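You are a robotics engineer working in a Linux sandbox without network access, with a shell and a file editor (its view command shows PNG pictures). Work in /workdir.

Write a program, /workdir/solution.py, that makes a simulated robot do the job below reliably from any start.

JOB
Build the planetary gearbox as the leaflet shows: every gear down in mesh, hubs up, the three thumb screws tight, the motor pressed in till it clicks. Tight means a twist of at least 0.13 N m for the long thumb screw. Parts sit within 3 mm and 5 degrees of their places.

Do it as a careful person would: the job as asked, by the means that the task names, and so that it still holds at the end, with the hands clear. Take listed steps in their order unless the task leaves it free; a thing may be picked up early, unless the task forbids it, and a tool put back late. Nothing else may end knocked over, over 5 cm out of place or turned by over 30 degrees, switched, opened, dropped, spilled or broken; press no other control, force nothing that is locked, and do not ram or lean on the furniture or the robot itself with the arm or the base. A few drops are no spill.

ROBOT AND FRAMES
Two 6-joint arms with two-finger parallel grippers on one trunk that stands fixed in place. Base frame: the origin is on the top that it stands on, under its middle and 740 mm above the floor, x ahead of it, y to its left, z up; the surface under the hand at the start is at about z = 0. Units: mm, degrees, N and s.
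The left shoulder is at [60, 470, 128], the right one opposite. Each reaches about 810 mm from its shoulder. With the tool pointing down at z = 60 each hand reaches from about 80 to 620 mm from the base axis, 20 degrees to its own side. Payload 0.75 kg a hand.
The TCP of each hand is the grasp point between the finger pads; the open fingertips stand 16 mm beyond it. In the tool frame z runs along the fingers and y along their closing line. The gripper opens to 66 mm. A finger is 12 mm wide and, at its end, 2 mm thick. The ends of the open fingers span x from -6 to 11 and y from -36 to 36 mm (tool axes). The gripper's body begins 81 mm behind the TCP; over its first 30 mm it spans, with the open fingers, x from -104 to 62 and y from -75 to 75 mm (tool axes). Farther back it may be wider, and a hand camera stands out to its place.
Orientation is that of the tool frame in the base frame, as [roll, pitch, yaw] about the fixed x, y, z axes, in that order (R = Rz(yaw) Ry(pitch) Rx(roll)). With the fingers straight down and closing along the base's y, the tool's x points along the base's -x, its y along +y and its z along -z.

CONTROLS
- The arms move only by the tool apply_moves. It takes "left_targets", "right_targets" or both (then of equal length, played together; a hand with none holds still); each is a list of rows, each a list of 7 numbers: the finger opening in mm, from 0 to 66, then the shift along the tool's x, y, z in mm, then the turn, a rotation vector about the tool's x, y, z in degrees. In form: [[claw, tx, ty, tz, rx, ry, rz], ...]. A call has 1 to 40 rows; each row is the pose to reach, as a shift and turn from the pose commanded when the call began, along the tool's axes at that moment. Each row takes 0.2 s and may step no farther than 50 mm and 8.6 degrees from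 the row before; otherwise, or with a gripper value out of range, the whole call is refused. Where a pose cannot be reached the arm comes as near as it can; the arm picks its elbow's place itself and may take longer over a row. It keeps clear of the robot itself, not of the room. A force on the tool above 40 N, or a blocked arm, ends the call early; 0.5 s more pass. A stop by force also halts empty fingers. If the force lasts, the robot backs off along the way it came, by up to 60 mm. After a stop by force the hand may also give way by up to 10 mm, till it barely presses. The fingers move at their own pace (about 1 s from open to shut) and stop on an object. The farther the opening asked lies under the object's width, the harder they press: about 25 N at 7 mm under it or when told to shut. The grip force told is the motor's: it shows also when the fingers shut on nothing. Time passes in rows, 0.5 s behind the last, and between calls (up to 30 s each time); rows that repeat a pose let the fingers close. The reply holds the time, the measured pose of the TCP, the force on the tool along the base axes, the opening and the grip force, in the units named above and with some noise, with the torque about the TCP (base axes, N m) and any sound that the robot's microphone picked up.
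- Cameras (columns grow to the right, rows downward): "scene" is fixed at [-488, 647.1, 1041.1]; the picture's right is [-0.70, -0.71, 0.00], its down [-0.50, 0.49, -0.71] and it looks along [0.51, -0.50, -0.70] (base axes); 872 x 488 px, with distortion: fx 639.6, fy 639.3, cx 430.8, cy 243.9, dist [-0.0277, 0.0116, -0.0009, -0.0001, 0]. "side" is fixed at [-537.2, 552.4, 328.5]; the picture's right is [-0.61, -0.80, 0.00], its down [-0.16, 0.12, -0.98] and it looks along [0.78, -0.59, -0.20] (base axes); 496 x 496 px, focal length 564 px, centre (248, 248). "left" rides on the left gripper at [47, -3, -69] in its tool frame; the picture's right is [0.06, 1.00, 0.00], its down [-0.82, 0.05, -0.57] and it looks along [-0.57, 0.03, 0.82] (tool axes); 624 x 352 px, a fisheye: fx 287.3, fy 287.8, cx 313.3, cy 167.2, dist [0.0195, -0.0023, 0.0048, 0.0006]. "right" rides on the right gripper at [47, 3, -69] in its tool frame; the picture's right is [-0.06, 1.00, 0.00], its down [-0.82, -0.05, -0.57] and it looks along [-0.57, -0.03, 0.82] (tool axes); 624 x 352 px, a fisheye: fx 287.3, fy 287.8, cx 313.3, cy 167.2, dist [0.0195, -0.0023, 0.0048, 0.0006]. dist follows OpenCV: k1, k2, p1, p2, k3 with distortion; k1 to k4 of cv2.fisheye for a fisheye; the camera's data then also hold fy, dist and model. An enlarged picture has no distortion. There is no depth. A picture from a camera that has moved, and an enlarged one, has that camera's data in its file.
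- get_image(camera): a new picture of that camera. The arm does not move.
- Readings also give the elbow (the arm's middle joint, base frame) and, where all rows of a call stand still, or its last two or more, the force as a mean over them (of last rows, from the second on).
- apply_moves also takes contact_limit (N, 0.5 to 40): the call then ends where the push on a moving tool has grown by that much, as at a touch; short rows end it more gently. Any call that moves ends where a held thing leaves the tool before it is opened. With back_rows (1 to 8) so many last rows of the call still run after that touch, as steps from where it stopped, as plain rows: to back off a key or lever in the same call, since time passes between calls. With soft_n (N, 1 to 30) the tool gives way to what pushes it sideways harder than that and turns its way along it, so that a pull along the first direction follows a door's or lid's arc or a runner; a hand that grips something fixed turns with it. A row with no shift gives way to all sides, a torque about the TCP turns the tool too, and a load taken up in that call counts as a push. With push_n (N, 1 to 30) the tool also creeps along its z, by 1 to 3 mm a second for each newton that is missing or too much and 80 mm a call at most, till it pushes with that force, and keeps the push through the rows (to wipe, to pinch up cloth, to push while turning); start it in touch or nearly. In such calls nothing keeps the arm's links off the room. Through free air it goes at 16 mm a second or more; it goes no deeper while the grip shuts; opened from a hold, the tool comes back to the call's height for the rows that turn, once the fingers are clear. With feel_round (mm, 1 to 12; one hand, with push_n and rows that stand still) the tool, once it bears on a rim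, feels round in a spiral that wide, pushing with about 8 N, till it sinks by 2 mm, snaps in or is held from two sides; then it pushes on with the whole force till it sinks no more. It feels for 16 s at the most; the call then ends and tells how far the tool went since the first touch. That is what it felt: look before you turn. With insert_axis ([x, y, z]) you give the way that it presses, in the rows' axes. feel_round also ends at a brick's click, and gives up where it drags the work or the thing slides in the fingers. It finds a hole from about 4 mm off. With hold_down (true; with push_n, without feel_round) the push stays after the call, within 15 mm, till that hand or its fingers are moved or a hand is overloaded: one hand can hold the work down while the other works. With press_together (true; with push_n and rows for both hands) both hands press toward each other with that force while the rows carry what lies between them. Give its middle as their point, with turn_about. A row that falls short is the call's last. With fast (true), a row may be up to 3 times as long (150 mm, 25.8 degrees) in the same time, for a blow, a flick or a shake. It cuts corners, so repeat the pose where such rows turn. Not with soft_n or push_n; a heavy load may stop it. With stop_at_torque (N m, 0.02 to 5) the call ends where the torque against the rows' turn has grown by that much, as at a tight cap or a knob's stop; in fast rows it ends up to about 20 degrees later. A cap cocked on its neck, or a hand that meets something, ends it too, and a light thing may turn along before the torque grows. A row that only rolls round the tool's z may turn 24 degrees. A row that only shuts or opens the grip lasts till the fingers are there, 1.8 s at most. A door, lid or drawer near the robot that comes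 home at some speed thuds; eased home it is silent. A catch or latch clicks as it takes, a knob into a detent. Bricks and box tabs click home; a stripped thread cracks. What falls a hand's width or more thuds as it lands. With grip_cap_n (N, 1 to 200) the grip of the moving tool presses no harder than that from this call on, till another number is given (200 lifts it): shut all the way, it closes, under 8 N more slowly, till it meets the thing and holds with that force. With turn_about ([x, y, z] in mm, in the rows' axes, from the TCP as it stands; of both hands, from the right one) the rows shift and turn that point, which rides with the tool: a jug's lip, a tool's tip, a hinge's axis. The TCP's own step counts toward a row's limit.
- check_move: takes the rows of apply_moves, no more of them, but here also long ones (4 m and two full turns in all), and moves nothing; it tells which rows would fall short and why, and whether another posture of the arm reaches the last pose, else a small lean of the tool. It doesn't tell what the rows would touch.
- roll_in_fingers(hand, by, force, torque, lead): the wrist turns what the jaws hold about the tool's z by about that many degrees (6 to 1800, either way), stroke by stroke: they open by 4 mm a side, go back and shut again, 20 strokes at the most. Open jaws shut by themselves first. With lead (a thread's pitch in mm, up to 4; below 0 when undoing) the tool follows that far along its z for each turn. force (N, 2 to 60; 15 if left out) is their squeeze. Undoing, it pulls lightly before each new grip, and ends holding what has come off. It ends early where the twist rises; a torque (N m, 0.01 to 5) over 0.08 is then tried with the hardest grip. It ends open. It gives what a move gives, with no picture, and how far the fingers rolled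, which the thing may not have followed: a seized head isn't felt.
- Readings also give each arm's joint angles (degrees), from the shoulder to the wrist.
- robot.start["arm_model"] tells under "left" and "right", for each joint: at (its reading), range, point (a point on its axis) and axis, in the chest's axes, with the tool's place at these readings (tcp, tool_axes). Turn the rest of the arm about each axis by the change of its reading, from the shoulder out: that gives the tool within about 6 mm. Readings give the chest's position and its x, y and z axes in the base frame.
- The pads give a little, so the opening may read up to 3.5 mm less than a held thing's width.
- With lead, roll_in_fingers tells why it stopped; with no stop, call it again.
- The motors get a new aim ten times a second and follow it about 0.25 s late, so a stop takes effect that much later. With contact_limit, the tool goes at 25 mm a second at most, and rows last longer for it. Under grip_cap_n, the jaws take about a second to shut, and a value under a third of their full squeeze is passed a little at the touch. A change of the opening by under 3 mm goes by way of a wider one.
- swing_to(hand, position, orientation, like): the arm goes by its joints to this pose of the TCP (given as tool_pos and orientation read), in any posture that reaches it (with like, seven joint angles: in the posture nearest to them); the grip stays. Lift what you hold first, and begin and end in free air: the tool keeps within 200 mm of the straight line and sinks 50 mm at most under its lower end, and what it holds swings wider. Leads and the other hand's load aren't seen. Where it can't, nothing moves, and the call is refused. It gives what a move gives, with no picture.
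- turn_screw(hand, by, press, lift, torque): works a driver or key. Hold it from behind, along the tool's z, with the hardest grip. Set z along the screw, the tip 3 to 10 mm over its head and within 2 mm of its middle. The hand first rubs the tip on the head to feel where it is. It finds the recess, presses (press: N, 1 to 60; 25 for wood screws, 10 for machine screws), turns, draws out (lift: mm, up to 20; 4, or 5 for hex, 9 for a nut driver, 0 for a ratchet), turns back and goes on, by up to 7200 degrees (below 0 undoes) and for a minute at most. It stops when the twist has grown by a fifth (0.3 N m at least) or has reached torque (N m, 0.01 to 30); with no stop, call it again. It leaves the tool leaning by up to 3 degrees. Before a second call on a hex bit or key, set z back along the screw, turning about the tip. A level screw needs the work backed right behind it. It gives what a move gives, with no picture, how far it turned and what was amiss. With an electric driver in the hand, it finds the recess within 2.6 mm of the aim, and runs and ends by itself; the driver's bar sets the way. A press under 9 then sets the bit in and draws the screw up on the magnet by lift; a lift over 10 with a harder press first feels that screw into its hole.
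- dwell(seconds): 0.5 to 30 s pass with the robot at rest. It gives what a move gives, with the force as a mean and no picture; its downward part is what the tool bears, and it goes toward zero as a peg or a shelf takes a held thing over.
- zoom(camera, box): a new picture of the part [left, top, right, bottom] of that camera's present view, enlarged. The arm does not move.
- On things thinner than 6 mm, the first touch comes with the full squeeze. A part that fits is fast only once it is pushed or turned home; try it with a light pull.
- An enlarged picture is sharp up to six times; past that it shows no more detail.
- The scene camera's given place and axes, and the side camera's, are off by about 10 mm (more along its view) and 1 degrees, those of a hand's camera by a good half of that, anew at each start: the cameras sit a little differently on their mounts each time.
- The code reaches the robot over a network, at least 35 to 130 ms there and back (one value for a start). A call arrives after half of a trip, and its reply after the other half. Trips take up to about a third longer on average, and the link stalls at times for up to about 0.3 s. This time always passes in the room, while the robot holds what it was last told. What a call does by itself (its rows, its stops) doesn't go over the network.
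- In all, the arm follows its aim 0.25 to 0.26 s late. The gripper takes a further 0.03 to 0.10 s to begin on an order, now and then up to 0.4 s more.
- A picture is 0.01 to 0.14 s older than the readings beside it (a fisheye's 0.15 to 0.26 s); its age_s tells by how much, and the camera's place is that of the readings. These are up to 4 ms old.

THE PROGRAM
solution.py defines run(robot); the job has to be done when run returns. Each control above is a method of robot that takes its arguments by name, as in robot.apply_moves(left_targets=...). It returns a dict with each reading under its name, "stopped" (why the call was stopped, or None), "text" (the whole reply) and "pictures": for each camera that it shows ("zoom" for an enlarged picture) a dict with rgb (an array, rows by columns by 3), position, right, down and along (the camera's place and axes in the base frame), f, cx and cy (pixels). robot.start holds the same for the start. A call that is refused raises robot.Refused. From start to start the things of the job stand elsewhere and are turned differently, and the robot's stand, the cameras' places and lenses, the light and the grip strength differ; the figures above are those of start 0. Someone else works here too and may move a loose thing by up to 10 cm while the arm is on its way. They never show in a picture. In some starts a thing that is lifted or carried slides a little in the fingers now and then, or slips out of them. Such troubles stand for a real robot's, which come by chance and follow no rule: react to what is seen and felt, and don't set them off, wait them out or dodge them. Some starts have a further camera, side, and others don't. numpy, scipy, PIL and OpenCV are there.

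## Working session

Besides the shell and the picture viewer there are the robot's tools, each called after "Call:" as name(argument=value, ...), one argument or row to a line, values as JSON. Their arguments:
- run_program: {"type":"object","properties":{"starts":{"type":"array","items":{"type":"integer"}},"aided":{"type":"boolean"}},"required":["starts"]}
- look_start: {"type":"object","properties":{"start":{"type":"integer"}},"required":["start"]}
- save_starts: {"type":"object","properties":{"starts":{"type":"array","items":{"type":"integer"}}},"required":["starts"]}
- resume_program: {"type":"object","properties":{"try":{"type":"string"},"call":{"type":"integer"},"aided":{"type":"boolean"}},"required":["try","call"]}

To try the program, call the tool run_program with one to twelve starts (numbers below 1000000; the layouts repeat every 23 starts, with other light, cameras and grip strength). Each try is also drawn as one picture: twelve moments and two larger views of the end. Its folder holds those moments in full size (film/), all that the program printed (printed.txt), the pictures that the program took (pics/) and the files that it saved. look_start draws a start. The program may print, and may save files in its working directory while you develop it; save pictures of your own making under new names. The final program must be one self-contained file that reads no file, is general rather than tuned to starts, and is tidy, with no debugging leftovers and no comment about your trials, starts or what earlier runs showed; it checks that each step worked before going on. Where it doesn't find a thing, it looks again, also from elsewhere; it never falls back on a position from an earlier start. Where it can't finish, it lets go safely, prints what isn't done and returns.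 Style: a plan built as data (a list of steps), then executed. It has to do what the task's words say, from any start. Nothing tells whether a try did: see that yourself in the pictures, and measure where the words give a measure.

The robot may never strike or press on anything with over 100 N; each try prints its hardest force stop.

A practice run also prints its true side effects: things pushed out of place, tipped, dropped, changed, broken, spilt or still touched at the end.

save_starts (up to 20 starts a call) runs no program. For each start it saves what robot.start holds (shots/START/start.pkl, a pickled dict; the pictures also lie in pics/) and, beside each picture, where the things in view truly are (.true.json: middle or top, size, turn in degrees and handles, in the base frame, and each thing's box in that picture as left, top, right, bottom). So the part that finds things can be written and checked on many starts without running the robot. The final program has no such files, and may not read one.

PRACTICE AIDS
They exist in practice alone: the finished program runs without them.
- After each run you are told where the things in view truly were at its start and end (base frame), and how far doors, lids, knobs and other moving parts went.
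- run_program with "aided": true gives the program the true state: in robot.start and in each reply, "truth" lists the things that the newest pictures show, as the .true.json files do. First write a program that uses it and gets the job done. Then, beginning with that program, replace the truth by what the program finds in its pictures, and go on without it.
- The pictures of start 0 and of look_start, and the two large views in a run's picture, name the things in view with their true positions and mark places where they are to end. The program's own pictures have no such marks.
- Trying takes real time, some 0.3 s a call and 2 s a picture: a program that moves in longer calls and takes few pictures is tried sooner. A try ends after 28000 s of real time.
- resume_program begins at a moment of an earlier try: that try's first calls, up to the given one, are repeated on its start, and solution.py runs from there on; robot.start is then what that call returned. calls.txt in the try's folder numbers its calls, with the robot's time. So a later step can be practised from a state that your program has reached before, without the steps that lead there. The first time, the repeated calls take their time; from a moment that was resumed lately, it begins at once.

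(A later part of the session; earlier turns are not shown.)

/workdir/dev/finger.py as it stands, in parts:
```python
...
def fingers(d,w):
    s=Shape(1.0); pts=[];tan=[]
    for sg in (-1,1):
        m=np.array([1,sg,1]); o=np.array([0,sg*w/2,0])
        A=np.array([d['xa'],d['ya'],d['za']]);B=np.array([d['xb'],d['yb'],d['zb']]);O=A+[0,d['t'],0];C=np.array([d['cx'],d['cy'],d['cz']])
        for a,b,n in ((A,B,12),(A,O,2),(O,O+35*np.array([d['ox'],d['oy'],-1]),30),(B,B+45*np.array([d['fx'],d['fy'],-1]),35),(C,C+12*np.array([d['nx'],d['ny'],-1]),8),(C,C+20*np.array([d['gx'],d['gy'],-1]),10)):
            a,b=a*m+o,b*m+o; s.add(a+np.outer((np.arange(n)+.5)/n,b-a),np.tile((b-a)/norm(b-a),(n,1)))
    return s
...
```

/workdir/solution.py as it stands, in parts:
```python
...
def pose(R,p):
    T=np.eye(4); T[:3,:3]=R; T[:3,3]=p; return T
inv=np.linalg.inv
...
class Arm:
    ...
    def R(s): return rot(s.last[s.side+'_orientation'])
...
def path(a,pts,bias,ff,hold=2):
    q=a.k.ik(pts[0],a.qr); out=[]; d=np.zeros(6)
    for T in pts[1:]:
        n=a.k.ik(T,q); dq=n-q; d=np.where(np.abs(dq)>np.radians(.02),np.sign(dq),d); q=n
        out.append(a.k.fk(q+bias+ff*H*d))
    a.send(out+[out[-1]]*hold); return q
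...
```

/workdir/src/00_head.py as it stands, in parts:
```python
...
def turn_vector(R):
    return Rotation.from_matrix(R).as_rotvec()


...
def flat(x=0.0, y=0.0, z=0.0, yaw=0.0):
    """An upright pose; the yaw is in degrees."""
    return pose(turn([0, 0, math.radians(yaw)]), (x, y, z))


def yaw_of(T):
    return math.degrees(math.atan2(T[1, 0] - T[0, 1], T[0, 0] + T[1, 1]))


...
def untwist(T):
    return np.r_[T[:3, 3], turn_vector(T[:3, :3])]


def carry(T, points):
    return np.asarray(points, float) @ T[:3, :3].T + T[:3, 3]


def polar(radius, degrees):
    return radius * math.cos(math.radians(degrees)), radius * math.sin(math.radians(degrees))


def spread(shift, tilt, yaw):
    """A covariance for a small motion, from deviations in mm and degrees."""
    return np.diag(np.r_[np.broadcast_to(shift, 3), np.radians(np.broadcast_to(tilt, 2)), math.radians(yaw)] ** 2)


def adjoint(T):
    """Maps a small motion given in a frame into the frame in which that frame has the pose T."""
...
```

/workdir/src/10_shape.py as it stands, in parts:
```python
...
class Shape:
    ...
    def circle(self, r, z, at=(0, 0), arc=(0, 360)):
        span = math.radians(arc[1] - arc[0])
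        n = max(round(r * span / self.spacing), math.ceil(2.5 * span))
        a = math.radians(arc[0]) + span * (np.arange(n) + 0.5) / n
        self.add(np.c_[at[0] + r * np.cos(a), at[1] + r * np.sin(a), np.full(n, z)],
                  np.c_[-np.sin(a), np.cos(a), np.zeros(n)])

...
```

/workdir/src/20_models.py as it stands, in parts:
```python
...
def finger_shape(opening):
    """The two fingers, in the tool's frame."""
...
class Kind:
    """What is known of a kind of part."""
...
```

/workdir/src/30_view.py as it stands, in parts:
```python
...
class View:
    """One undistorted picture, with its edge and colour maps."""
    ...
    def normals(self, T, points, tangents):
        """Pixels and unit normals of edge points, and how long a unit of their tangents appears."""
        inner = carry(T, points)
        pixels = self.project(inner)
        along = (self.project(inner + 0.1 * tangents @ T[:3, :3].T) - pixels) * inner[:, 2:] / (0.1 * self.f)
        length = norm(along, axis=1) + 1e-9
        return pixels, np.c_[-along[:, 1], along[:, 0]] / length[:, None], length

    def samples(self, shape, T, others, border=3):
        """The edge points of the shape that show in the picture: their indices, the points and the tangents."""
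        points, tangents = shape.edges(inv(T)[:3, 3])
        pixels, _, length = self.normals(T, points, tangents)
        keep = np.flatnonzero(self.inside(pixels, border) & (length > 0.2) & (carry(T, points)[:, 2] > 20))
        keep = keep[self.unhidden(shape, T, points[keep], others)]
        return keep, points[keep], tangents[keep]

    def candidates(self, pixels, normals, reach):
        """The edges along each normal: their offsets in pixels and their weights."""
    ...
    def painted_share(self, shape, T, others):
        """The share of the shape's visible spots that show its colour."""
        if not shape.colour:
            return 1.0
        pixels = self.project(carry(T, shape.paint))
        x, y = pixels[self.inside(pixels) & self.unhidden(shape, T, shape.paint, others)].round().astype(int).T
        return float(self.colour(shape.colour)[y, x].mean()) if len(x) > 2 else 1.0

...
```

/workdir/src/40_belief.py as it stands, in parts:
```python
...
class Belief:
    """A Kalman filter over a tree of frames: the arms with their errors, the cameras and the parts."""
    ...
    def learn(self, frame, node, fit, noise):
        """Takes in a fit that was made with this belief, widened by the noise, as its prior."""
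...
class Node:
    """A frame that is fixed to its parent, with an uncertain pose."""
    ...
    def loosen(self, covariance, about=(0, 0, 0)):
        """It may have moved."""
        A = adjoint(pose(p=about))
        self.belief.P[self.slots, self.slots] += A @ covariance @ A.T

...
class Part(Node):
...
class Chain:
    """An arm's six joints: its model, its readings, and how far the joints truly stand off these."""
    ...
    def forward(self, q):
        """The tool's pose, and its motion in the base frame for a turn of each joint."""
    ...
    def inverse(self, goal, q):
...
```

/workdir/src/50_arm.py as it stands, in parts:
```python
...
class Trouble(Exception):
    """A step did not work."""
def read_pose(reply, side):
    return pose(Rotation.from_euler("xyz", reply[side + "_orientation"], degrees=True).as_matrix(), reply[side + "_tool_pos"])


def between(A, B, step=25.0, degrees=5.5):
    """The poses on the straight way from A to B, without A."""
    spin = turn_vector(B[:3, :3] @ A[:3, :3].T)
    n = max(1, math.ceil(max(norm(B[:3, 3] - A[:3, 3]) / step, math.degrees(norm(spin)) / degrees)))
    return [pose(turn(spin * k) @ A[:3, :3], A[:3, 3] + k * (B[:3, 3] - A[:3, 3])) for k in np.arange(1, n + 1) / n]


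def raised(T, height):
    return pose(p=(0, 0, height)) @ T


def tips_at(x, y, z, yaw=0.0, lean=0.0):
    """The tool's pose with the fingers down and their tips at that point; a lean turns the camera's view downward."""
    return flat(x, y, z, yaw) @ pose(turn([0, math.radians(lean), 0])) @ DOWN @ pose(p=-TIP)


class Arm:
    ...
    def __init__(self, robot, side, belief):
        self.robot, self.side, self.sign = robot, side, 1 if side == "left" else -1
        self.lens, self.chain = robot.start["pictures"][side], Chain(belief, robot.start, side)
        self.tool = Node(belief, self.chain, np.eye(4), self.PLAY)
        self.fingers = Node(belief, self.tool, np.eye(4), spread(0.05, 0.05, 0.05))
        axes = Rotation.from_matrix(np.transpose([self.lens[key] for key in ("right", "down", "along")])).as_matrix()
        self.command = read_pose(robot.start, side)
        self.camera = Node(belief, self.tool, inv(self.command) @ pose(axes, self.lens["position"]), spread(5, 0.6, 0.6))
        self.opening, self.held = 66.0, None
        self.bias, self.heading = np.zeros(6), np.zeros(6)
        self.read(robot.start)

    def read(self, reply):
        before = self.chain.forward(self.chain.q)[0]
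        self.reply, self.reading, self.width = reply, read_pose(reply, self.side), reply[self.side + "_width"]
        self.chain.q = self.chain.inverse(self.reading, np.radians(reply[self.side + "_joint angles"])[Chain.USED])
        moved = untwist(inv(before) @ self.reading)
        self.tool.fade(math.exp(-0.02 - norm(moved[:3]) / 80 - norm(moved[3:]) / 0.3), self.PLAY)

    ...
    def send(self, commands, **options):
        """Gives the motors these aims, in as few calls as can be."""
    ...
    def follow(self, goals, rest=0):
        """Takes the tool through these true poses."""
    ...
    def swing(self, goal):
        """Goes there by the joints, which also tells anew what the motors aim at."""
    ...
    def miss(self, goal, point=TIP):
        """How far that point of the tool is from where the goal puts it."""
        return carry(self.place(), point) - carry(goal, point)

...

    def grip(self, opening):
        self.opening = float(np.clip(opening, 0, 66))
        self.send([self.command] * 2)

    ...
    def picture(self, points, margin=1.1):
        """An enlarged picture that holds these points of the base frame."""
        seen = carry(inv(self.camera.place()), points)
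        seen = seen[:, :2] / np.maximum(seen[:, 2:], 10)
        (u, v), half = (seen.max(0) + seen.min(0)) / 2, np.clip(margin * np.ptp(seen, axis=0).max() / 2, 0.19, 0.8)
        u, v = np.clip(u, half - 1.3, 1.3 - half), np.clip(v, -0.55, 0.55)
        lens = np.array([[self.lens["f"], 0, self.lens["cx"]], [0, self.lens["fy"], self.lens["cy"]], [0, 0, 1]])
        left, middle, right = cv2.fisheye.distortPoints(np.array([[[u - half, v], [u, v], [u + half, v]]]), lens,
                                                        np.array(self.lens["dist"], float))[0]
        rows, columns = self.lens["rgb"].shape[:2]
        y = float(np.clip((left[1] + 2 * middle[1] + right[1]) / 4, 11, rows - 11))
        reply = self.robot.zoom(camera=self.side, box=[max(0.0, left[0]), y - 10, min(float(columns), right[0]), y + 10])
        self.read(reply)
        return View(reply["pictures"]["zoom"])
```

```bash
cd /workdir; python3 - <<'E'
import re
p='src/50_arm.py'; s=open(p).read()
s=s.replace('''def between(A, B''','''def camera_pose(picture):
    axes = np.transpose([picture[key] for key in ("right", "down", "along")])
    return pose(Rotation.from_matrix(axes).as_matrix(), picture["position"])


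def between(A, B''')
s=s.replace('''        axes = Rotation.from_matrix(np.transpose([self.lens[key] for key in ("right", "down", "along")])).as_matrix()
        self.command = read_pose(robot.start, side)
        self.camera = Node(belief, self.tool, inv(self.command) @ pose(axes, self.lens["position"]), spread(5, 0.6, 0.6))
        self.opening, self.held = 66.0, None
''','''        self.command = self.reading = read_pose(robot.start, side)
        self.mount = inv(self.reading) @ camera_pose(self.lens)
        self.camera = Node(belief, self.tool, self.mount, spread(5, 0.6, 0.6))
        self.opening, self.held, self.pinned = 66.0, None, False
''')
s=s.replace('''        before = self.chain.forward(self.chain.q)[0]
        self.reply, self.reading, self.width = reply, read_pose(reply, self.side), reply[self.side + "_width"]
        self.chain.q = self.chain.inverse(self.reading, np.radians(reply[self.side + "_joint angles"])[Chain.USED])
        moved = untwist(inv(before) @ self.reading)
''','''        self.reply, self.width = reply, reply[self.side + "_width"]
        self.track(read_pose(reply, self.side), np.radians(reply[self.side + "_joint angles"])[Chain.USED])

    def track(self, reading, joints):
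        moved = untwist(inv(self.reading) @ reading)
        self.reading, self.chain.q = reading, self.chain.inverse(reading, joints)
''')
s=s.replace('''        reply = self.robot.zoom(camera=self.side, box=[max(0.0, left[0]), y - 10, min(float(columns), right[0]), y + 10])
        self.read(reply)
        return View(reply["pictures"]["zoom"])''','''        box = [max(0.0, float(left[0])), y - 10, min(float(columns), float(right[0])), y + 10]
        picture = self.robot.zoom(camera=self.side, box=box)["pictures"]["zoom"]
        self.track(camera_pose(picture) @ inv(self.mount), self.chain.q)
        return View(picture)''')
open(p,'w').write(s)
E
cat > src/60_cell.py <<'E'

# ---------------------------------------------------------------- seeing and getting about

VANTAGES = ((170, 150), (170, 300), (70, 300), (70, 170), (270, 230), (270, 60))
GAUGING = ((0, 0, 134, 0, 0), (0, 30, 114, -70, 0), (10, -40, 104, 35, 12), (0, 110, 154, -50, -10))


def hull(part):
    """Points of the base frame that enclose the part."""
    ring = [polar(part.kind.radius, a) for a in range(0, 360, 30)]
    return carry(part.place(), [[x, y, z] for x, y in ring for z in (0, part.kind.height)])


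class Cell:
    """The two arms and all that they know of the table."""

    def __init__(self, robot):
        self.belief = Belief()
        self.arms = {side: Arm(robot, side, self.belief) for side in ("left", "right")}
        self.loose, self.built, self.holders = [], [], []
        self.stand = self.active = None

    # seeing

    def blur(self, frame, node, shape):
        """The errors of a fit that its edges do not show: those of the lens and of the model."""
        middle = shape.points.mean(0)
        eye = inv(self.belief.between(frame, node)[0])[:3, 3] - middle
        angle = math.degrees(0.08 / norm(shape.points - middle, axis=1).mean())
        noise = spread(0.05 + 0.0003 * norm(eye), angle, angle)
        noise[:3, :3] += 0.003 ** 2 * np.outer(eye, eye)
        return adjoint(pose(p=middle)) @ noise @ adjoint(pose(p=middle)).T

    def screens(self, arm, place, without=None):
        """What may hide a thing at that place from the arm's camera."""
        back = inv(arm.camera.place())
        near = [p for p in self.built + self.loose if norm(p.place()[:2, 3] - place[:2, 3]) < 130]
        things = [(p.kind.shape, back @ p.place(), 0.6) for p in near + [arm.held] if p and p is not without]
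        return [(finger_shape(round(arm.width)), back @ arm.place(), 1.5), *things]

    def observe(self, arm, view, part, least=0.4):
        """Fits the part to the picture and learns from it, if it is there."""
        shape, T = part.kind.shape, self.belief.between(arm.camera, part)[0]
        noise, others = self.blur(arm.camera, part, shape), self.screens(arm, part.place(), part)
        fit = view.locate(shape, T, self.belief.doubt(arm.camera, part) + noise, others)
        seen = fit.count >= 30 and fit.score > least and view.painted_share(shape, fit.T, others) > 0.5
        if seen:
            self.belief.learn(arm.camera, part, fit, noise)
        return seen

    def look(self, arm, part, margin=1.25):
        return self.observe(arm, arm.picture(hull(part), margin), part)

    def look_at_work(self, arm):
        """Sees the gearbox anew, and what the hand holds over it."""
        marks = [p for p in self.built if p.kind.radius > 20]
        top = marks[-1].place()[2, 3] + marks[-1].kind.height
        frame = carry(self.stand.place(), [[*polar(60, a), z] for a in range(0, 360, 30) for z in (top - 25, top)])
        view = arm.picture(frame, 1.0)
        seen = [self.observe(arm, view, part) for part in marks[::-1]]
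        return any(seen)

    def spot(self, arm, view, kind, wanted):
        """Adds the parts of that kind which the picture shows and which are not yet known."""
        camera, found = arm.camera.place(), []
        for score, x, y, yaw in view.spot(camera, kind.outline, kind.rests + kind.level, kind.count + 3):
            known = self.built + self.loose + found
            if len(found) == wanted or score < 0.12:
                break
            if any(norm(p.place()[:2, 3] - (x, y)) < (p.kind.radius if p in self.built else 14) for p in known):
                continue
            place = flat(x, y, kind.rests, yaw)
            ray = carry(inv(place), camera[:3, 3]) - (0, 0, kind.level)
            doubt = spread(2, 0.7, 120)
            doubt[:3, :3] += 5 ** 2 * np.outer(ray, ray) / ray[2] ** 2
            others = self.screens(arm, place)
            fit = view.locate(kind.shape, inv(camera) @ place, doubt, others)
            if fit.count >= 30 and fit.score > 0.4 and view.painted_share(kind.shape, fit.T, others) > 0.5:
                part = Part(self.belief, kind, camera @ fit.T, spread((4, 4, 3), 0.7, 4))
                if self.look(arm, part, 1.5):
                    found.append(part)
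        return found

    def missing(self, kind):
        held = [arm.held for arm in self.arms.values() if arm.held]
        return kind.count - sum(p.kind is kind for p in self.built + self.loose + held)

    def overlook(self, x, y):
        """A wide picture from high over that place."""
        arm = self.arm_at(y)
        arm.opening = 66.0
        self.travel(arm, tips_at(x, y, 195, lean=20), rest=4)
        return arm, arm.picture(carry(arm.camera.place(), [[-0.62, -0.62, 1], [0.62, 0.62, 1]] * np.array(100)), 1.0)

    def scan(self, x, y):
        arm, view = self.overlook(x, y)
        for kind in LOOSE:
            if self.missing(kind) > 0:
                self.loose += self.spot(arm, view, kind, self.missing(kind))

    def find(self, kind, near=None):
        """The loose part of that kind that is nearest to the stand; looks round for one if none is known."""
        near = self.stand.place()[:2, 3] if near is None else near
        for x, y in sorted(((x, s * y) for x, y in VANTAGES for s in (1, -1)), key=lambda v: norm(v - near + (40, 0))):
            if any(p.kind is kind for p in self.loose):
                break
            self.scan(x, y)
        parts = [p for p in self.loose if p.kind is kind]
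        if not parts:
            raise Trouble(f"no {kind.name} is to be seen")
        return min(parts, key=lambda p: norm(p.place()[:2, 3] - self.stand.place()[:2, 3]))

    # getting about

    def arm_at(self, y):
        """The arm on that side, with the other one out of its way."""
        arm = self.arms["left" if y > 0 else "right"]
        if self.active not in (None, arm):
            self.park(self.active)
        self.active = arm
        return arm

    def park(self, arm):
        self.travel(arm, tips_at(200, 320 * arm.sign, 205))

    def clear_height(self, arm, T):
        """The height of the TCP at which the hand, at that pose, passes over everything with what it holds."""
        discs = [(carry(T, TIP), arm.opening / 2 + 22), (carry(T, [0, 0, -58]), 115)]
        if arm.held:
            discs.append((carry(T @ arm.held.local, [0, 0, -arm.held.kind.below]), arm.held.kind.radius))
        things = [(p.place()[:3, 3] + (0, 0, p.kind.height), min(p.kind.radius, 60)) for p in self.built + self.loose]
        things += [*self.holders, (np.array([0, 0, 25.0]), 1000)]
        return T[2, 3] + 16 + max(top[2] - low[2] for low, size in discs for top, radius in things
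                                  if norm(top[:2] - low[:2]) < size + radius + 15)

    def travel(self, arm, goal, rest=0):
        """Goes up, across and down to the goal, round the trunk and over all that is known."""
        if not arm.pinned:
            height = max(8.0, self.clear_height(arm, arm.place()) - arm.place()[2, 3])
            arm.send([raised(arm.command, height)])
            arm.swing(raised(arm.place(), 4))
        start = arm.place()
        way = [start, *between(start, goal, 18)]
        least = min(145, norm(start[:2, 3]), norm(goal[:2, 3]))
        way = [pose(p=np.r_[T[:2, 3] * max(0.0, least / norm(T[:2, 3]) - 1), 0]) @ T for T in way]
        run = np.cumsum([0] + [norm(B[:2, 3] - A[:2, 3]) for A, B in zip(way, way[1:])])
        if run[-1] < 12:
            return arm.follow(way[1:], rest)
        needs = np.array([self.clear_height(arm, T) for T in way])
        needs[[0, -1]] = np.maximum(needs[[0, -1]], (start[2, 3], goal[2, 3]))
        rising = np.maximum.accumulate(needs)
        heights = np.minimum(rising, np.maximum.accumulate(needs[::-1])[::-1])
        heights = (heights[None] - 0.9 * np.abs(run[None] - run[:, None])).max(1)
        way = [raised(T, z - T[2, 3]) for T, z in zip(way, heights)]
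        arm.follow([*between(start, way[0], 15), *way, *between(way[-1], goal, 15)], rest)

    # getting to know the robot and the table

    def gauge_camera(self, arm):
        """Finds how the camera sits on the hand, from where it sees the fingers."""
        good = 0
        for opening in (36, 56, 20, 46, 28):
            arm.grip(opening, rest=3)
            shape = finger_shape(round(arm.width, 1))
            view = arm.picture(carry(arm.place(), [[3, side * (opening / 2 + 16), 5] for side in (-1, 1)]), 1.2)
            T, noise = self.belief.between(arm.camera, arm.fingers)[0], self.blur(arm.camera, arm.fingers, shape)
            fit = view.locate(shape, T, self.belief.doubt(arm.camera, arm.fingers) + noise)
            if fit.score > 0.5:
                self.belief.learn(arm.camera, arm.fingers, fit, noise)
                good += 1
            if good == 2:
                return
        raise Trouble(f"the {arm.side} camera does not show the fingers")

    def find_stand(self):
        for x, y in ((150, 40), (150, -40), (230, 60), (230, -60)):
            arm, view = self.overlook(x, y)
            camera = arm.camera.place()
            for _, x, y, _ in view.spot(camera, STAND.outline, STAND.level, 2):
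                fit = view.locate(STAND.shape, inv(camera) @ flat(x, y), spread((5, 5, 8), 3, 120), self.screens(arm, camera))
                if fit.score > 0.35:
                    place = camera @ fit.T
                    stand = Part(self.belief, STAND, flat(*place[:2, 3], 0, yaw_of(place)), spread((25, 25, 0.3), 0.05, 5))
                    if self.observe(arm, view, stand, 0.35):
                        return stand
        raise Trouble("the stand is not to be seen")

    def gauge_arm(self, arm):
        """Finds how far the joints stand off their readings, from views of the stand in different postures."""
        x, y = self.stand.place()[:2, 3]
        for dx, dy, z, yaw, lean in GAUGING:
            self.travel(arm, tips_at(x + dx, y + arm.sign * dy, z, arm.sign * yaw, lean), rest=4)
            if not self.look(arm, self.stand, 0.9):
                self.stand.loosen(spread((3, 3, 0), 0, 2))

    def survey(self):
        """Gauges the cameras and the arms, and finds the stand and the parts."""
        for arm in self.arms.values():
            arm.swing(tips_at(200, 320 * arm.sign, 205))
            self.gauge_camera(arm)
        self.stand = self.find_stand()
        self.built.append(self.stand)
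        for sign in (self.active.sign, -self.active.sign):
            self.gauge_arm(self.arm_at(sign))
            for x, y in VANTAGES[:4]:
                self.scan(x, sign * y)
E
python3 - <<'E'
p='/workdir/src/50_arm.py'; s=open(p).read()
s=s.replace('''    def grip(self, opening):
        self.opening = float(np.clip(opening, 0, 66))
        self.send([self.command] * 2)''','''    def grip(self, opening, rest=1):
        self.opening = float(np.clip(opening, 0, 66))
        self.send([self.command] * (1 + rest))''')
open(p,'w').write(s)
E
cat > dev/tail.py <<'E'


# ================================================================ development harness
import os, pickle, sys, time, traceback
np.set_printoptions(precision=2, suppress=True, linewidth=200)
DEV = dict(call=0, t=0.0, log=None, overlay=False, n=0, truth=None)


def log(*a):
    if DEV["log"] is None:
        DEV["log"] = open("log.txt", "w")
    print(f"[{DEV['call']} {DEV['t']:.0f}s]", *a, file=DEV["log"], flush=True)


class Recorder:
    def __init__(self, robot, first=0):
        self.robot, self.start, self.Refused = robot, robot.start, robot.Refused
        self.file = open("calls.pkl", "wb")
        DEV["call"] = first
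        pickle.dump(("start", first, dict(robot.start)), self.file)

    def __getattr__(self, name):
        def call(**k):
            try:
                reply = getattr(self.robot, name)(**k)
            except self.Refused as e:
                log("REFUSED", name, e)
                pickle.dump((name, k, str(e)), self.file); self.file.flush()
                raise
            DEV["call"] += 1
            DEV["t"] = reply.get("t", DEV["t"])
            slim = dict(reply)
            slim["pictures"] = {c: {**p, "rgb": cv2.imencode(".png", p["rgb"], [cv2.IMWRITE_PNG_COMPRESSION, 1])[1]} for c, p in reply.get("pictures", {}).items()}
            pickle.dump((name, k, slim), self.file); self.file.flush()
            note(name, k, reply)
            return reply
        return call


def note(name, k, reply):
    odd = {key: v for key, v in reply.items() if not key.startswith(("left_", "right_", "chest")) and key not in ("text", "t", "pictures", "truth") and v and "allow a turn" not in key}
    if odd and name not in ("zoom",):
        log("   *", name, str(odd)[:500])


class Dumper(pickle.Pickler):
    def persistent_id(self, obj):
        if type(obj).__name__ in ("Recorder", "Replay"):
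            return "robot"
        if isinstance(obj, (type, Kind)) or callable(obj):
            for name, value in globals().items():
                if value is obj and (isinstance(obj, Kind) or getattr(obj, "__module__", None) == Kind.__module__):
                    return name


def load_state(path, robot):
    class Loader(pickle.Unpickler):
        def persistent_load(self, name):
            return robot if name == "robot" else globals()[name]
    return Loader(open(path, "rb")).load()


def save_state(cell, index):
    with open(f"state_{index:02d}_{DEV['call']}.pkl", "wb") as f:
        Dumper(f).dump((cell, index, DEV["call"]))


def ypr(T):
    return f"{T[:3, 3]} yaw {yaw_of(T):.1f} tilt {np.degrees(turn_vector(flat(yaw=-yaw_of(T))[:3, :3] @ T[:3, :3]))[:2]}"


def overlay(v, shape, T, others, sc=1.0, gam=.7):
    im = cv2.resize((255 * (v.rgb / v.rgb.max()) ** gam).astype('uint8')[..., ::-1], None, fx=sc, fy=sc, interpolation=cv2.INTER_CUBIC)
    _, P, t = v.samples(shape, T, others)
    if len(P) > 1:
        px, n, _ = v.normals(T, P, t); off, w = v.candidates(px, n, 3); g = (w * np.exp(-.5 * off ** 2)).max(1)
        for p, gg in zip((px + .5) * sc - .5, g):
            cv2.circle(im, (int(p[0] * 8), int(p[1] * 8)), 8, (0, 255, 0) if gg > .35 else (255, 0, 255), -1, cv2.LINE_AA, 3)
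    return im


_locate = View.locate
def locate(self, shape, T, covariance, others=()):
    t0 = time.process_time()
    fit = _locate(self, shape, T, covariance, others)
    name = next((k.name for k in (STAND, *LOOSE) if k.shape is shape), "fingers")
    d = untwist(inv(T) @ fit.T)
    log(f"      fit {name}: {fit.score:.2f} n{fit.count} paint {self.painted_share(shape, fit.T, others):.1f} d {d[:3]} {np.degrees(d[3:])} "
        f"chi {math.sqrt(d @ np.linalg.solve(covariance, d)):.1f} f{self.f:.0f} {time.process_time() - t0:.1f}s")
    if DEV["overlay"] is True or DEV["overlay"] and DEV["overlay"][0] <= DEV["call"] <= DEV["overlay"][1]:
        os.makedirs("ov", exist_ok=True); DEV["n"] += 1
        cv2.imwrite(f"ov/{DEV['call']:04d}_{DEV['n']:03d}_{name.split()[0]}.jpg", overlay(self, shape, fit.T, others))
    return fit
View.locate = locate


def traced(cls, name, after=None):
    plain = getattr(cls, name)
    def call(self, *a, **k):
        try:
            out = plain(self, *a, **k)
        except Trouble as e:
            log("  TROUBLE in", name, ":", e)
            raise
        if after:
            log(" ", name, after(self, out, *a, **k))
        return out
    setattr(cls, name, call)


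def force(arm):
    return np.array(arm.reply.get(arm.side + "_mean force", arm.reply[arm.side + "_contact_force"]))

traced(Arm, "arrive", lambda arm, out, goal, *a, **k: f"  miss {arm.miss(goal)} turn {np.degrees(turn_vector(arm.place()[:3, :3] @ goal[:3, :3].T))} F {force(arm)}")
traced(Arm, "sink", lambda arm, out, depth, *a, **k: f"{depth:.1f} tips {carry(arm.place(), TIP)} F {force(arm)}")
traced(Arm, "grip", lambda arm, out, *a, **k: f"{a} width {arm.width} force {arm.reply[arm.side + '_grip_force']} tips {carry(arm.place(), TIP)} F {force(arm)}")
traced(Cell, "travel", lambda cell, out, arm, goal, *a, **k: f"{arm.side} to {carry(goal, TIP)} yaw {yaw_of(goal @ DOWN):.0f} miss {arm.miss(goal)}")
traced(Cell, "spot", lambda cell, out, arm, view, kind, n: f"{kind.name}: " + "; ".join(ypr(p.place()) for p in out))
traced(Cell, "gauge_camera", lambda cell, out, arm: f"{untwist(inv(arm.mount) @ arm.camera.local) * [1, 1, 1, 57.3, 57.3, 57.3]}")
traced(Cell, "gauge_arm", lambda cell, out, arm: f"{np.degrees(arm.chain.errors)} cam {untwist(inv(arm.mount) @ arm.camera.local) * [1, 1, 1, 57.3, 57.3, 57.3]} stand {ypr(cell.stand.place())}")
E
cat > dev/build.py <<'E'
"""build.py [final | dev [extra.py ...]]: writes solution.py"""
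import sys,glob
text='\n'.join(open(f).read() for f in sorted(glob.glob('/workdir/src/*.py')))
if sys.argv[1]!='final':
    text+=open('/workdir/dev/tail.py').read()+''.join('\n'+open(f).read() for f in sys.argv[2:])
import os
out=os.environ.get('OUT','/workdir/solution.py')
compile(text,out,'exec'); open(out,'w').write(text); print(out,len(text.splitlines()),'lines')
E
cat > dev/x_survey.py <<'E'
def run(robot):
    robot = Recorder(robot)
    cell = Cell(robot)
    try:
        cell.survey()
        save_state(cell, 1)
    except Exception:
        log(traceback.format_exc()); print(traceback.format_exc()[-600:])
    print("missing", {k.name: cell.missing(k) for k in LOOSE if cell.missing(k)}, "cpu", time.process_time())
E
cat > dev/replay.py <<'E'
"""replay.py RUN [first last (overlay range)]: runs the build /tmp/replay.py (or solution.py) on a try's recorded replies."""
import sys,os,pickle,cv2,types,shutil
folder=os.path.abspath(sys.argv[1]); src=os.environ.get('SRC','/workdir/solution.py')
mod=types.ModuleType('sol'); sys.modules['sol']=mod; exec(compile(open(src).read(),src,'exec'),mod.__dict__)
class End(BaseException): pass
class Replay:
    class Refused(Exception): pass
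    def __init__(s):
        s.f=open(folder+'/calls.pkl','rb'); _,s.first,s.start=pickle.load(s.f); mod.DEV['call']=s.first
    def __getattr__(s,name):
        def call(**k):
            try: n,kk,r=pickle.load(s.f)
            except EOFError: raise End('end of record')
            if n!=name: raise End(f'diverged at {mod.DEV["call"]}: wanted {name}, recorded {n}')
            if isinstance(r,str): raise s.Refused(r)
            mod.DEV['call']+=1; mod.DEV['t']=r.get('t',mod.DEV['t'])
            if len(sys.argv)>3 and mod.DEV['call']>int(sys.argv[3]): raise End('range done')
            for p in r['pictures'].values(): p['rgb']=cv2.imdecode(p['rgb'],1)
            mod.note(name,k,r)
            return r
        return call
mod.Recorder=lambda robot,first=0: robot
if len(sys.argv)>3: mod.DEV['overlay']=(int(sys.argv[2]),int(sys.argv[3]))
if os.environ.get('STATE'): 
    import glob
    mod.REPLAY_STATE=glob.glob(folder+f"/state_{int(os.environ['STATE']):02d}_*.pkl")[0]
out=os.environ.get('DIR','/tmp/rp'); shutil.rmtree(out,ignore_errors=True); os.makedirs(out); os.chdir(out)
try: mod.run(Replay())
except End as e: print(e)
E
cat > dev/mock.py <<'E'
"""Kinematic stand-in, only to catch typos before a real try."""
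import pickle,sys,types,numpy as np,os,cv2
from scipy.spatial.transform import Rotation as R
mod=types.ModuleType('sol'); sys.modules['sol']=mod; exec(compile(open('/workdir/solution.py').read(),'/workdir/solution.py','exec'),mod.__dict__)
class Robot:
    class Refused(Exception): pass
    def __init__(s):
        s.start=pickle.load(open('/workdir/shots/0/start.pkl','rb')); s.s={k:v for k,v in s.start.items() if k not in('arm_model',)}; s.s['pictures']={}
        s.M={d:np.linalg.inv(mod.read_pose(s.start,d))@mod.camera_pose(s.start['pictures'][d]) for d in('left','right')}
        s.ch={d:mod.Chain(mod.Belief(),s.start,d) for d in s.M}
    def done(s,side):
        c=s.ch[side]; c.q=c.inverse(mod.read_pose(s.s,side),c.q); s.s[side+'_joint angles']=np.degrees(np.insert(c.q,2,0)); return dict(s.s)
    def apply_moves(s,**k):
        for side in ('left','right'):
            if side+'_targets' in k:
                rows=np.array(k[side+'_targets']); d=np.diff(np.vstack([np.zeros(7),rows])[:,1:],axis=0)
                assert len(rows)<=40 and np.linalg.norm(d[:,:3],axis=1).max()<50 and np.linalg.norm(d[:,3:],axis=1).max()<8.7
                r=rows[-1]; Q=R.from_euler('xyz',s.s[side+'_orientation'],degrees=True); s.s[side+'_width']=r[0]
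                s.s[side+'_tool_pos']=list(s.s[side+'_tool_pos']+Q.apply(r[1:4])); s.s[side+'_orientation']=list((Q*R.from_rotvec(r[4:],degrees=True)).as_euler('xyz',degrees=True))
                return s.done(side)
    def swing_to(s,hand,position,orientation,like=None,**k):
        s.s[hand+'_tool_pos']=position; s.s[hand+'_orientation']=orientation; s.ch[hand].q=np.radians(like)[[0,1,3,4,5,6]]; return s.done(hand)
    def check_move(s,**k): return {'pictures':{}}
    def zoom(s,camera,box):
        assert box[0]<box[2] and box[1]<box[3]
        C=mod.read_pose(s.s,camera)@s.M[camera]; p=pickle.load(open('/workdir/runs/008_start3/st_L00.pkl','rb'))
        return {'pictures':{'zoom':dict(rgb=p['rgb'],f=p['f'],cx=p['cx'],cy=p['cy'],position=C[:3,3],right=C[:3,0],down=C[:3,1],along=C[:3,2])}}
_l=mod.View.locate
def fake(self,shape,T,c,o=()):
    f=_l(self,shape,T,c,o); return mod.Fit(T,np.eye(6),.9,100)
mod.View.locate=fake; mod.View.painted_share=lambda *a:1.
os.makedirs('/tmp/mock',exist_ok=True); os.chdir('/tmp/mock'); mod.run(Robot()); print('ok')
E
python3 dev/build.py dev dev/x_survey.py && time python3 dev/mock.py; head -50 /tmp/mock/log.txt | cut -c1-200
```

```text
/workdir/solution.py 1263 lines
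missing {'blue carrier': 1, 'green carrier': 1, 'ring gear': 2, 'planet gear': 6, 'sun gear': 1} cpu 14.972192666
ok
[2 0s]   grip (36,) width 36.0 force 0.0 tips [200.3  319.69 208.35] F [-0.5  0.5 -0.3]
[3 0s]       fit fingers: 0.41 n119 paint 1.0 d [-1.13 15.07  2.16] [ 0.7  -0.06 -0.49] chi 3.4 f561 0.1s
[4 0s]   grip (56,) width 56.0 force 0.0 tips [200.3  319.69 208.35] F [-0.5  0.5 -0.3]
[5 0s]       fit fingers: 0.49 n103 paint 1.0 d [ 2.07 -4.2  -3.3 ] [-0.08 -0.01 -2.62] chi 7.1 f561 0.1s
[5 0s]   gauge_camera [-0. -0.  0.  0.  0. -0.]
[7 0s]   grip (36,) width 36.0 force 0.1 tips [ 200.29 -319.69  208.35] F [-0.8 -1.   0.4]
[8 0s]       fit fingers: 0.36 n108 paint 1.0 d [ 0.53 11.91 -8.53] [-0.9   1.01  0.64] chi 3.8 f561 0.1s
[9 0s]   grip (56,) width 56.0 force 0.1 tips [ 200.29 -319.69  208.35] F [-0.8 -1.   0.4]
[10 0s]       fit fingers: 0.38 n105 paint 1.0 d [-2.28  3.72 -1.69] [-1.22  0.62  0.76] chi 5.4 f561 0.1s
[10 0s]   gauge_camera [-0.  0. -0. -0.  0. -0.]
[11 0s]   travel left to [150.  40. 195.] yaw 0 miss [-0.98 -1.07  5.69]
[12 0s]       fit stand: 0.12 n866 paint 1.0 d [-4.97 -0.36  0.1 ] [ -4.1   -2.12 -89.66] chi 2.0 f561 0.9s
[12 0s]       fit stand: 0.11 n822 paint 1.0 d [ -1.35 -39.98  18.81] [-4.75  1.36 14.94] chi 4.1 f561 0.7s
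[13 0s]   travel left to [134.12  52.27 134.  ] yaw 0 miss [-0.6  -0.83  2.52]
[14 0s]       fit stand: 0.67 n809 paint 1.0 d [  7.3  -16.47  16.15] [-3.37 -2.76  5.1 ] chi 11.5 f561 0.5s
[15 0s]   travel left to [134.12  82.27 114.  ] yaw -70 miss [ 1.43 -0.73 10.96]
[16 0s]       fit stand: 0.14 n797 paint 1.0 d [-8.19 10.47  0.64] [ 1.64  0.09 10.38] chi 6.5 f561 0.5s
[17 0s]   travel left to [144.12  12.27 104.  ] yaw 35 miss [ 1.97 -3.58  6.34]
[18 0s]       fit stand: 0.04 n687 paint 1.0 d [ 0.55 -3.64 -0.02] [  2.1   -0.84 -15.06] chi 3.8 f561 0.4s
[19 0s]   travel left to [134.12 162.27 154.  ] yaw -50 miss [-0.69  1.25  6.87]
[20 0s]       fit stand: 0.05 n673 paint 1.0 d [-1.74  3.18 -7.33] [ 2.34 -0.82 -8.99] chi 3.3 f561 0.4s
[20 0s]   gauge_arm [-0.  0. -0.  0.  0.  0.  0. -0.] cam [-0. -0.  0.  0. -0. -0.] stand [134.12  52.27  -0.  ] yaw 0.0 tilt [-0.  0.]
[21 0s]   travel left to [170. 150. 195.] yaw 0 miss [ 1.22 -1.02  4.52]
[22 0s]       fit bearing: 0.17 n416 paint 1.0 d [-0.17 -0.38 -7.31] [-0.01  0.11 -0.  ] chi 1.5 f561 0.1s
[23 0s]       fit bearing: 0.16 n417 paint 1.0 d [-0.87 -0.16 -3.91] [-0.05  0.37  0.09] chi 1.3 f561 0.1s
[23 0s]   spot bearing: [210.15 136.48   5.  ] yaw 0.0 tilt [ 0. -0.]
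[23 0s]   spot blue carrier: 
[23 0s]   spot green carrier: 
[23 0s]   spot ring gear: 
[23 0s]   spot planet gear: 
[23 0s]   spot sun gear: 
[23 0s]       fit lid: 0.05 n816 paint 1.0 d [ 7.15  4.66 13.29] [  0.16   0.81 -87.91] chi 4.0 f561 1.1s
[24 0s]       fit lid: 0.05 n850 paint 1.0 d [ 5.9  0.4 -0.4] [0.18 0.02 0.4 ] chi 1.2 f561 0.4s
[24 0s]   spot lid: [225.03  84.51   5.  ] yaw 66.0 tilt [-0. -0.]
[24 0s]       fit thumb screw: 0.09 n343 paint 1.0 d [ 2.88  3.8  -5.92] [ 0.05  0.19 -8.35] chi 2.5 f561 0.2s
[25 0s]       fit thumb screw: 0.09 n342 paint 1.0 d [ 3.47  2.58 -0.77] [0.35 0.15 1.36] chi 1.1 f561 0.1s
[25 0s]       fit thumb screw: 0.07 n320 paint 1.0 d [-6.34 -2.35 -5.83] [ 0.18 -0.77 22.99] chi 3.5 f561 0.1s
[26 0s]       fit thumb screw: 0.11 n345 paint 1.0 d [-11.72  11.54  -0.91] [ 0.02 -0.91 -0.  ] chi 3.8 f561 0.1s
[26 0s]       fit thumb screw: 0.04 n236 paint 1.0 d [  5.34   7.07 -10.37] [ -0.46   0.48 -45.63] chi 3.6 f561 0.1s
[27 0s]       fit thumb screw: 0.09 n92 paint 1.0 d [11.34 14.57  4.44] [-0.15 -0.09 -0.82] chi 4.3 f561 0.1s
[27 0s]   spot thumb screw: [125.97 205.79   9.  ] yaw 0.0 tilt [ 0. -0.]; [120.97 177.79   9.  ] yaw -0.0 tilt [-0. -0.]; [166.97 225.79   9.  ] yaw -0.0 tilt [-0. -0.]
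[27 0s]       fit motor: 0.15 n191 paint 1.0 d [2.24 5.01 0.37] [0.01 0.82 3.93] chi 3.0 f561 0.2s
[28 0s]       fit motor: 0.16 n202 paint 1.0 d [0.39 9.37 3.8 ] [-0.53  1.07  3.71] chi 3.0 f561 0.1s
[28 0s]   spot motor: [160.3  254.87  35.  ] yaw 84.0 tilt [-0. -0.]
[29 0s]   travel left to [170. 300. 195.] yaw 0 miss [-0.63  1.65  2.87]
[30 0s]   spot blue carrier: 
[30 0s]   spot green carrier: 
[30 0s]   spot ring gear: 
[30 0s]   spot planet gear: 
[30 0s]   spot sun gear: 
real	0m11.803s
user	0m14.702s
sys	0m0.307s
```

Call:
run_program(
  starts=[0,1,4,7],
)

```text
start 0: the program ran to its end; ended at 142 s after 59 calls; force stops 0; side effects: none; picture: runs/011_start0/film.png
truly, at the start (base frame, mm): gearbox stand middle [195.0, -3.0, 20.0], turned -95.0 degrees; wide ball bearing middle [75.0, 140.0, 13.0], turned -90.0 degrees; blue planet carrier middle [95.0, 330.0, 33.0], turned -90.0 degrees; green planet carrier middle [95.0, 230.0, 29.0], turned -90.0 degrees; orange ring gear middle [230.0, 308.0, 23.0], turned -90.0 degrees; yellow planet gear middle [123.0, -144.0, 18.0], turned -94.0 degrees; yellow planet gear middle [119.0, -204.0, 18.0], turned -87.0 degrees; yellow planet gear middle [115.0, -264.0, 18.0], turned -80.0 degrees; orange ring gear middle [230.0, 172.0, 23.0], turned -90.0 degrees; yellow planet gear middle [63.0, -140.0, 18.0], turned -94.0 degrees; yellow planet gear middle [59.0, -200.0, 18.0], turned -87.0 degrees; yellow planet gear middle [55.0, -260.0, 18.0], turned -81.0 degrees; red sun gear middle [137.0, 140.0, 24.0], turned -90.0 degrees; grey gearbox lid middle [234.0, -188.0, 32.0], turned -94.0 degrees; long thumb screw middle [180.0, -363.0, 63.0], turned -94.0 degrees; long thumb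 screw middle [118.0, -359.0, 63.0], turned -94.0 degrees
truly, at the end (base frame, mm): gearbox stand middle [195.0, -3.0, 20.0], turned -95.0 degrees; wide ball bearing middle [75.0, 140.0, 13.0], turned -90.0 degrees; blue planet carrier middle [95.0, 330.0, 33.0], turned -90.0 degrees; green planet carrier middle [95.0, 230.0, 29.0], turned -90.0 degrees; orange ring gear middle [230.0, 308.0, 23.0], turned -90.0 degrees; yellow planet gear middle [123.0, -144.0, 18.0], turned -94.0 degrees; yellow planet gear middle [119.0, -204.0, 18.0], turned -87.0 degrees; yellow planet gear middle [115.0, -264.0, 18.0], turned -80.0 degrees; orange ring gear middle [230.0, 172.0, 23.0], turned -90.0 degrees; yellow planet gear middle [63.0, -140.0, 18.0], turned -94.0 degrees; yellow planet gear middle [59.0, -200.0, 18.0], turned -87.0 degrees; yellow planet gear middle [55.0, -260.0, 18.0], turned -81.0 degrees; red sun gear middle [137.0, 140.0, 24.0], turned -90.0 degrees; grey gearbox lid middle [234.0, -188.0, 32.0], turned -94.0 degrees; long thumb screw middle [180.0, -363.0, 63.0], turned -94.0 degrees; long thumb screw middle [118.0, -359.0, 63.0], turned -94.0 degrees
missing {'thumb screw': 3} cpu 50.763525412

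start 1: the program ran to its end; ended at 142 s after 59 calls; force stops 0; side effects: none; picture: runs/011_start1/film.png
truly, at the start (base frame, mm): gearbox stand middle [164.0, 3.0, 20.0], turned -99.0 degrees; wide ball bearing middle [75.0, 140.0, 13.0], turned -90.0 degrees; blue planet carrier middle [95.0, 330.0, 33.0], turned -90.0 degrees; green planet carrier middle [95.0, 230.0, 29.0], turned -90.0 degrees; orange ring gear middle [230.0, 308.0, 23.0], turned -90.0 degrees; yellow planet gear middle [123.0, -132.0, 18.0], turned -90.0 degrees; yellow planet gear middle [123.0, -192.0, 18.0], turned -83.0 degrees; yellow planet gear middle [123.0, -252.0, 18.0], turned -76.0 degrees; orange ring gear middle [230.0, 172.0, 23.0], turned -90.0 degrees; yellow planet gear middle [63.0, -132.0, 18.0], turned -90.0 degrees; yellow planet gear middle [63.0, -192.0, 18.0], turned -83.0 degrees; yellow planet gear middle [63.0, -252.0, 18.0], turned -76.0 degrees; red sun gear middle [137.0, 140.0, 24.0], turned -90.0 degrees; grey gearbox lid middle [237.0, -168.0, 32.0], turned -90.0 degrees; long thumb screw middle [195.0, -348.0, 63.0], turned -90.0 degrees; long thumb screw middle [133.0, -348.0, 63.0], turned -90.0 degrees
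truly, at the end (base frame, mm): gearbox stand middle [164.0, 3.0, 20.0], turned -99.0 degrees; wide ball bearing middle [75.0, 140.0, 13.0], turned -90.0 degrees; blue planet carrier middle [95.0, 330.0, 33.0], turned -90.0 degrees; green planet carrier middle [95.0, 230.0, 29.0], turned -90.0 degrees; orange ring gear middle [230.0, 308.0, 23.0], turned -90.0 degrees; yellow planet gear middle [123.0, -132.0, 18.0], turned -90.0 degrees; yellow planet gear middle [123.0, -192.0, 18.0], turned -83.0 degrees; yellow planet gear middle [123.0, -252.0, 18.0], turned -76.0 degrees; orange ring gear middle [230.0, 172.0, 23.0], turned -90.0 degrees; yellow planet gear middle [63.0, -132.0, 18.0], turned -90.0 degrees; yellow planet gear middle [63.0, -192.0, 18.0], turned -83.0 degrees; yellow planet gear middle [63.0, -252.0, 18.0], turned -76.0 degrees; red sun gear middle [137.0, 140.0, 24.0], turned -90.0 degrees; grey gearbox lid middle [237.0, -168.0, 32.0], turned -90.0 degrees; long thumb screw middle [195.0, -348.0, 63.0], turned -90.0 degrees; long thumb screw middle [133.0, -348.0, 63.0], turned -90.0 degrees
missing {'thumb screw': 3} cpu 52.760966485

start 4: the program ran to its end; ended at 139 s after 58 calls; force stops 0; side effects: none; picture: runs/011_start4/film.png
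truly, at the start (base frame, mm): gearbox stand middle [160.0, 0.0, 20.0], turned -92.0 degrees; wide ball bearing middle [75.0, 140.0, 13.0], turned -90.0 degrees; blue planet carrier middle [95.0, 330.0, 33.0], turned -90.0 degrees; green planet carrier middle [95.0, 230.0, 29.0], turned -90.0 degrees; orange ring gear middle [230.0, 308.0, 23.0], turned -90.0 degrees; yellow planet gear middle [128.0, -151.0, 18.0], turned -89.0 degrees; yellow planet gear middle [129.0, -211.0, 18.0], turned -82.0 degrees; yellow planet gear middle [132.0, -269.0, 18.0], turned -75.0 degrees; orange ring gear middle [230.0, 172.0, 23.0], turned -90.0 degrees; yellow planet gear middle [67.0, -153.0, 18.0], turned -88.0 degrees; yellow planet gear middle [69.0, -213.0, 18.0], turned -81.0 degrees; yellow planet gear middle [71.0, -271.0, 18.0], turned -75.0 degrees; red sun gear middle [137.0, 140.0, 24.0], turned -90.0 degrees; grey gearbox lid middle [244.0, -183.0, 32.0], turned -89.0 degrees; long thumb screw middle [207.0, -363.0, 63.0], turned -89.0 degrees; long thumb screw middle [145.0, -362.0, 63.0], turned -91.0 degrees
truly, at the end (base frame, mm): gearbox stand middle [160.0, 0.0, 20.0], turned -92.0 degrees; wide ball bearing middle [75.0, 140.0, 13.0], turned -90.0 degrees; blue planet carrier middle [95.0, 330.0, 33.0], turned -90.0 degrees; green planet carrier middle [95.0, 230.0, 29.0], turned -90.0 degrees; orange ring gear middle [230.0, 308.0, 23.0], turned -90.0 degrees; yellow planet gear middle [128.0, -151.0, 18.0], turned -89.0 degrees; yellow planet gear middle [129.0, -211.0, 18.0], turned -82.0 degrees; yellow planet gear middle [132.0, -269.0, 18.0], turned -75.0 degrees; orange ring gear middle [230.0, 172.0, 23.0], turned -90.0 degrees; yellow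 planet gear middle [67.0, -153.0, 18.0], turned -88.0 degrees; yellow planet gear middle [69.0, -213.0, 18.0], turned -81.0 degrees; yellow planet gear middle [71.0, -271.0, 18.0], turned -75.0 degrees; red sun gear middle [137.0, 140.0, 24.0], turned -90.0 degrees; grey gearbox lid middle [244.0, -183.0, 32.0], turned -89.0 degrees; long thumb screw middle [207.0, -363.0, 63.0], turned -89.0 degrees; long thumb screw middle [145.0, -362.0, 63.0], turned -91.0 degrees
missing {'bearing': 1, 'planet gear': 1, 'thumb screw': 3} cpu 51.964568529

start 7: the program ran to its end; ended at 133 s after 55 calls; force stops 0; side effects: none; picture: runs/011_start7/film.png
truly, at the start (base frame, mm): gearbox stand middle [133.0, -7.0, 20.0], turned -88.0 degrees; wide ball bearing middle [25.0, 140.0, 13.0], turned -90.0 degrees; blue planet carrier middle [45.0, 330.0, 33.0], turned -90.0 degrees; green planet carrier middle [45.0, 230.0, 29.0], turned -90.0 degrees; orange ring gear middle [180.0, 308.0, 23.0], turned -90.0 degrees; yellow planet gear middle [75.0, -129.0, 18.0], turned -91.0 degrees; yellow planet gear middle [74.0, -189.0, 18.0], turned -84.0 degrees; yellow planet gear middle [73.0, -249.0, 18.0], turned -77.0 degrees; orange ring gear middle [180.0, 172.0, 23.0], turned -90.0 degrees; yellow planet gear middle [15.0, -127.0, 18.0], turned -91.0 degrees; yellow planet gear middle [14.0, -187.0, 18.0], turned -84.0 degrees; yellow planet gear middle [13.0, -247.0, 18.0], turned -77.0 degrees; red sun gear middle [87.0, 140.0, 24.0], turned -90.0 degrees; grey gearbox lid middle [188.0, -167.0, 32.0], turned -91.0 degrees; long thumb screw middle [142.0, -346.0, 63.0], turned -91.0 degrees; long thumb screw middle [80.0, -345.0, 63.0],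 turned -91.0 degrees
truly, at the end (base frame, mm): gearbox stand middle [133.0, -7.0, 20.0], turned -88.0 degrees; wide ball bearing middle [25.0, 140.0, 13.0], turned -90.0 degrees; blue planet carrier middle [45.0, 330.0, 33.0], turned -90.0 degrees; green planet carrier middle [45.0, 230.0, 29.0], turned -90.0 degrees; orange ring gear middle [180.0, 308.0, 23.0], turned -90.0 degrees; yellow planet gear middle [75.0, -129.0, 18.0], turned -91.0 degrees; yellow planet gear middle [74.0, -189.0, 18.0], turned -84.0 degrees; yellow planet gear middle [73.0, -249.0, 18.0], turned -77.0 degrees; orange ring gear middle [180.0, 172.0, 23.0], turned -90.0 degrees; yellow planet gear middle [15.0, -127.0, 18.0], turned -91.0 degrees; yellow planet gear middle [14.0, -187.0, 18.0], turned -84.0 degrees; yellow planet gear middle [13.0, -247.0, 18.0], turned -77.0 degrees; red sun gear middle [87.0, 140.0, 24.0], turned -90.0 degrees; grey gearbox lid middle [188.0, -167.0, 32.0], turned -91.0 degrees; long thumb screw middle [142.0, -346.0, 63.0], turned -91.0 degrees; long thumb screw middle [80.0, -345.0, 63.0], turned -91.0 degrees
missing {'planet gear': 4, 'thumb screw': 3} cpu 43.731254608
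```

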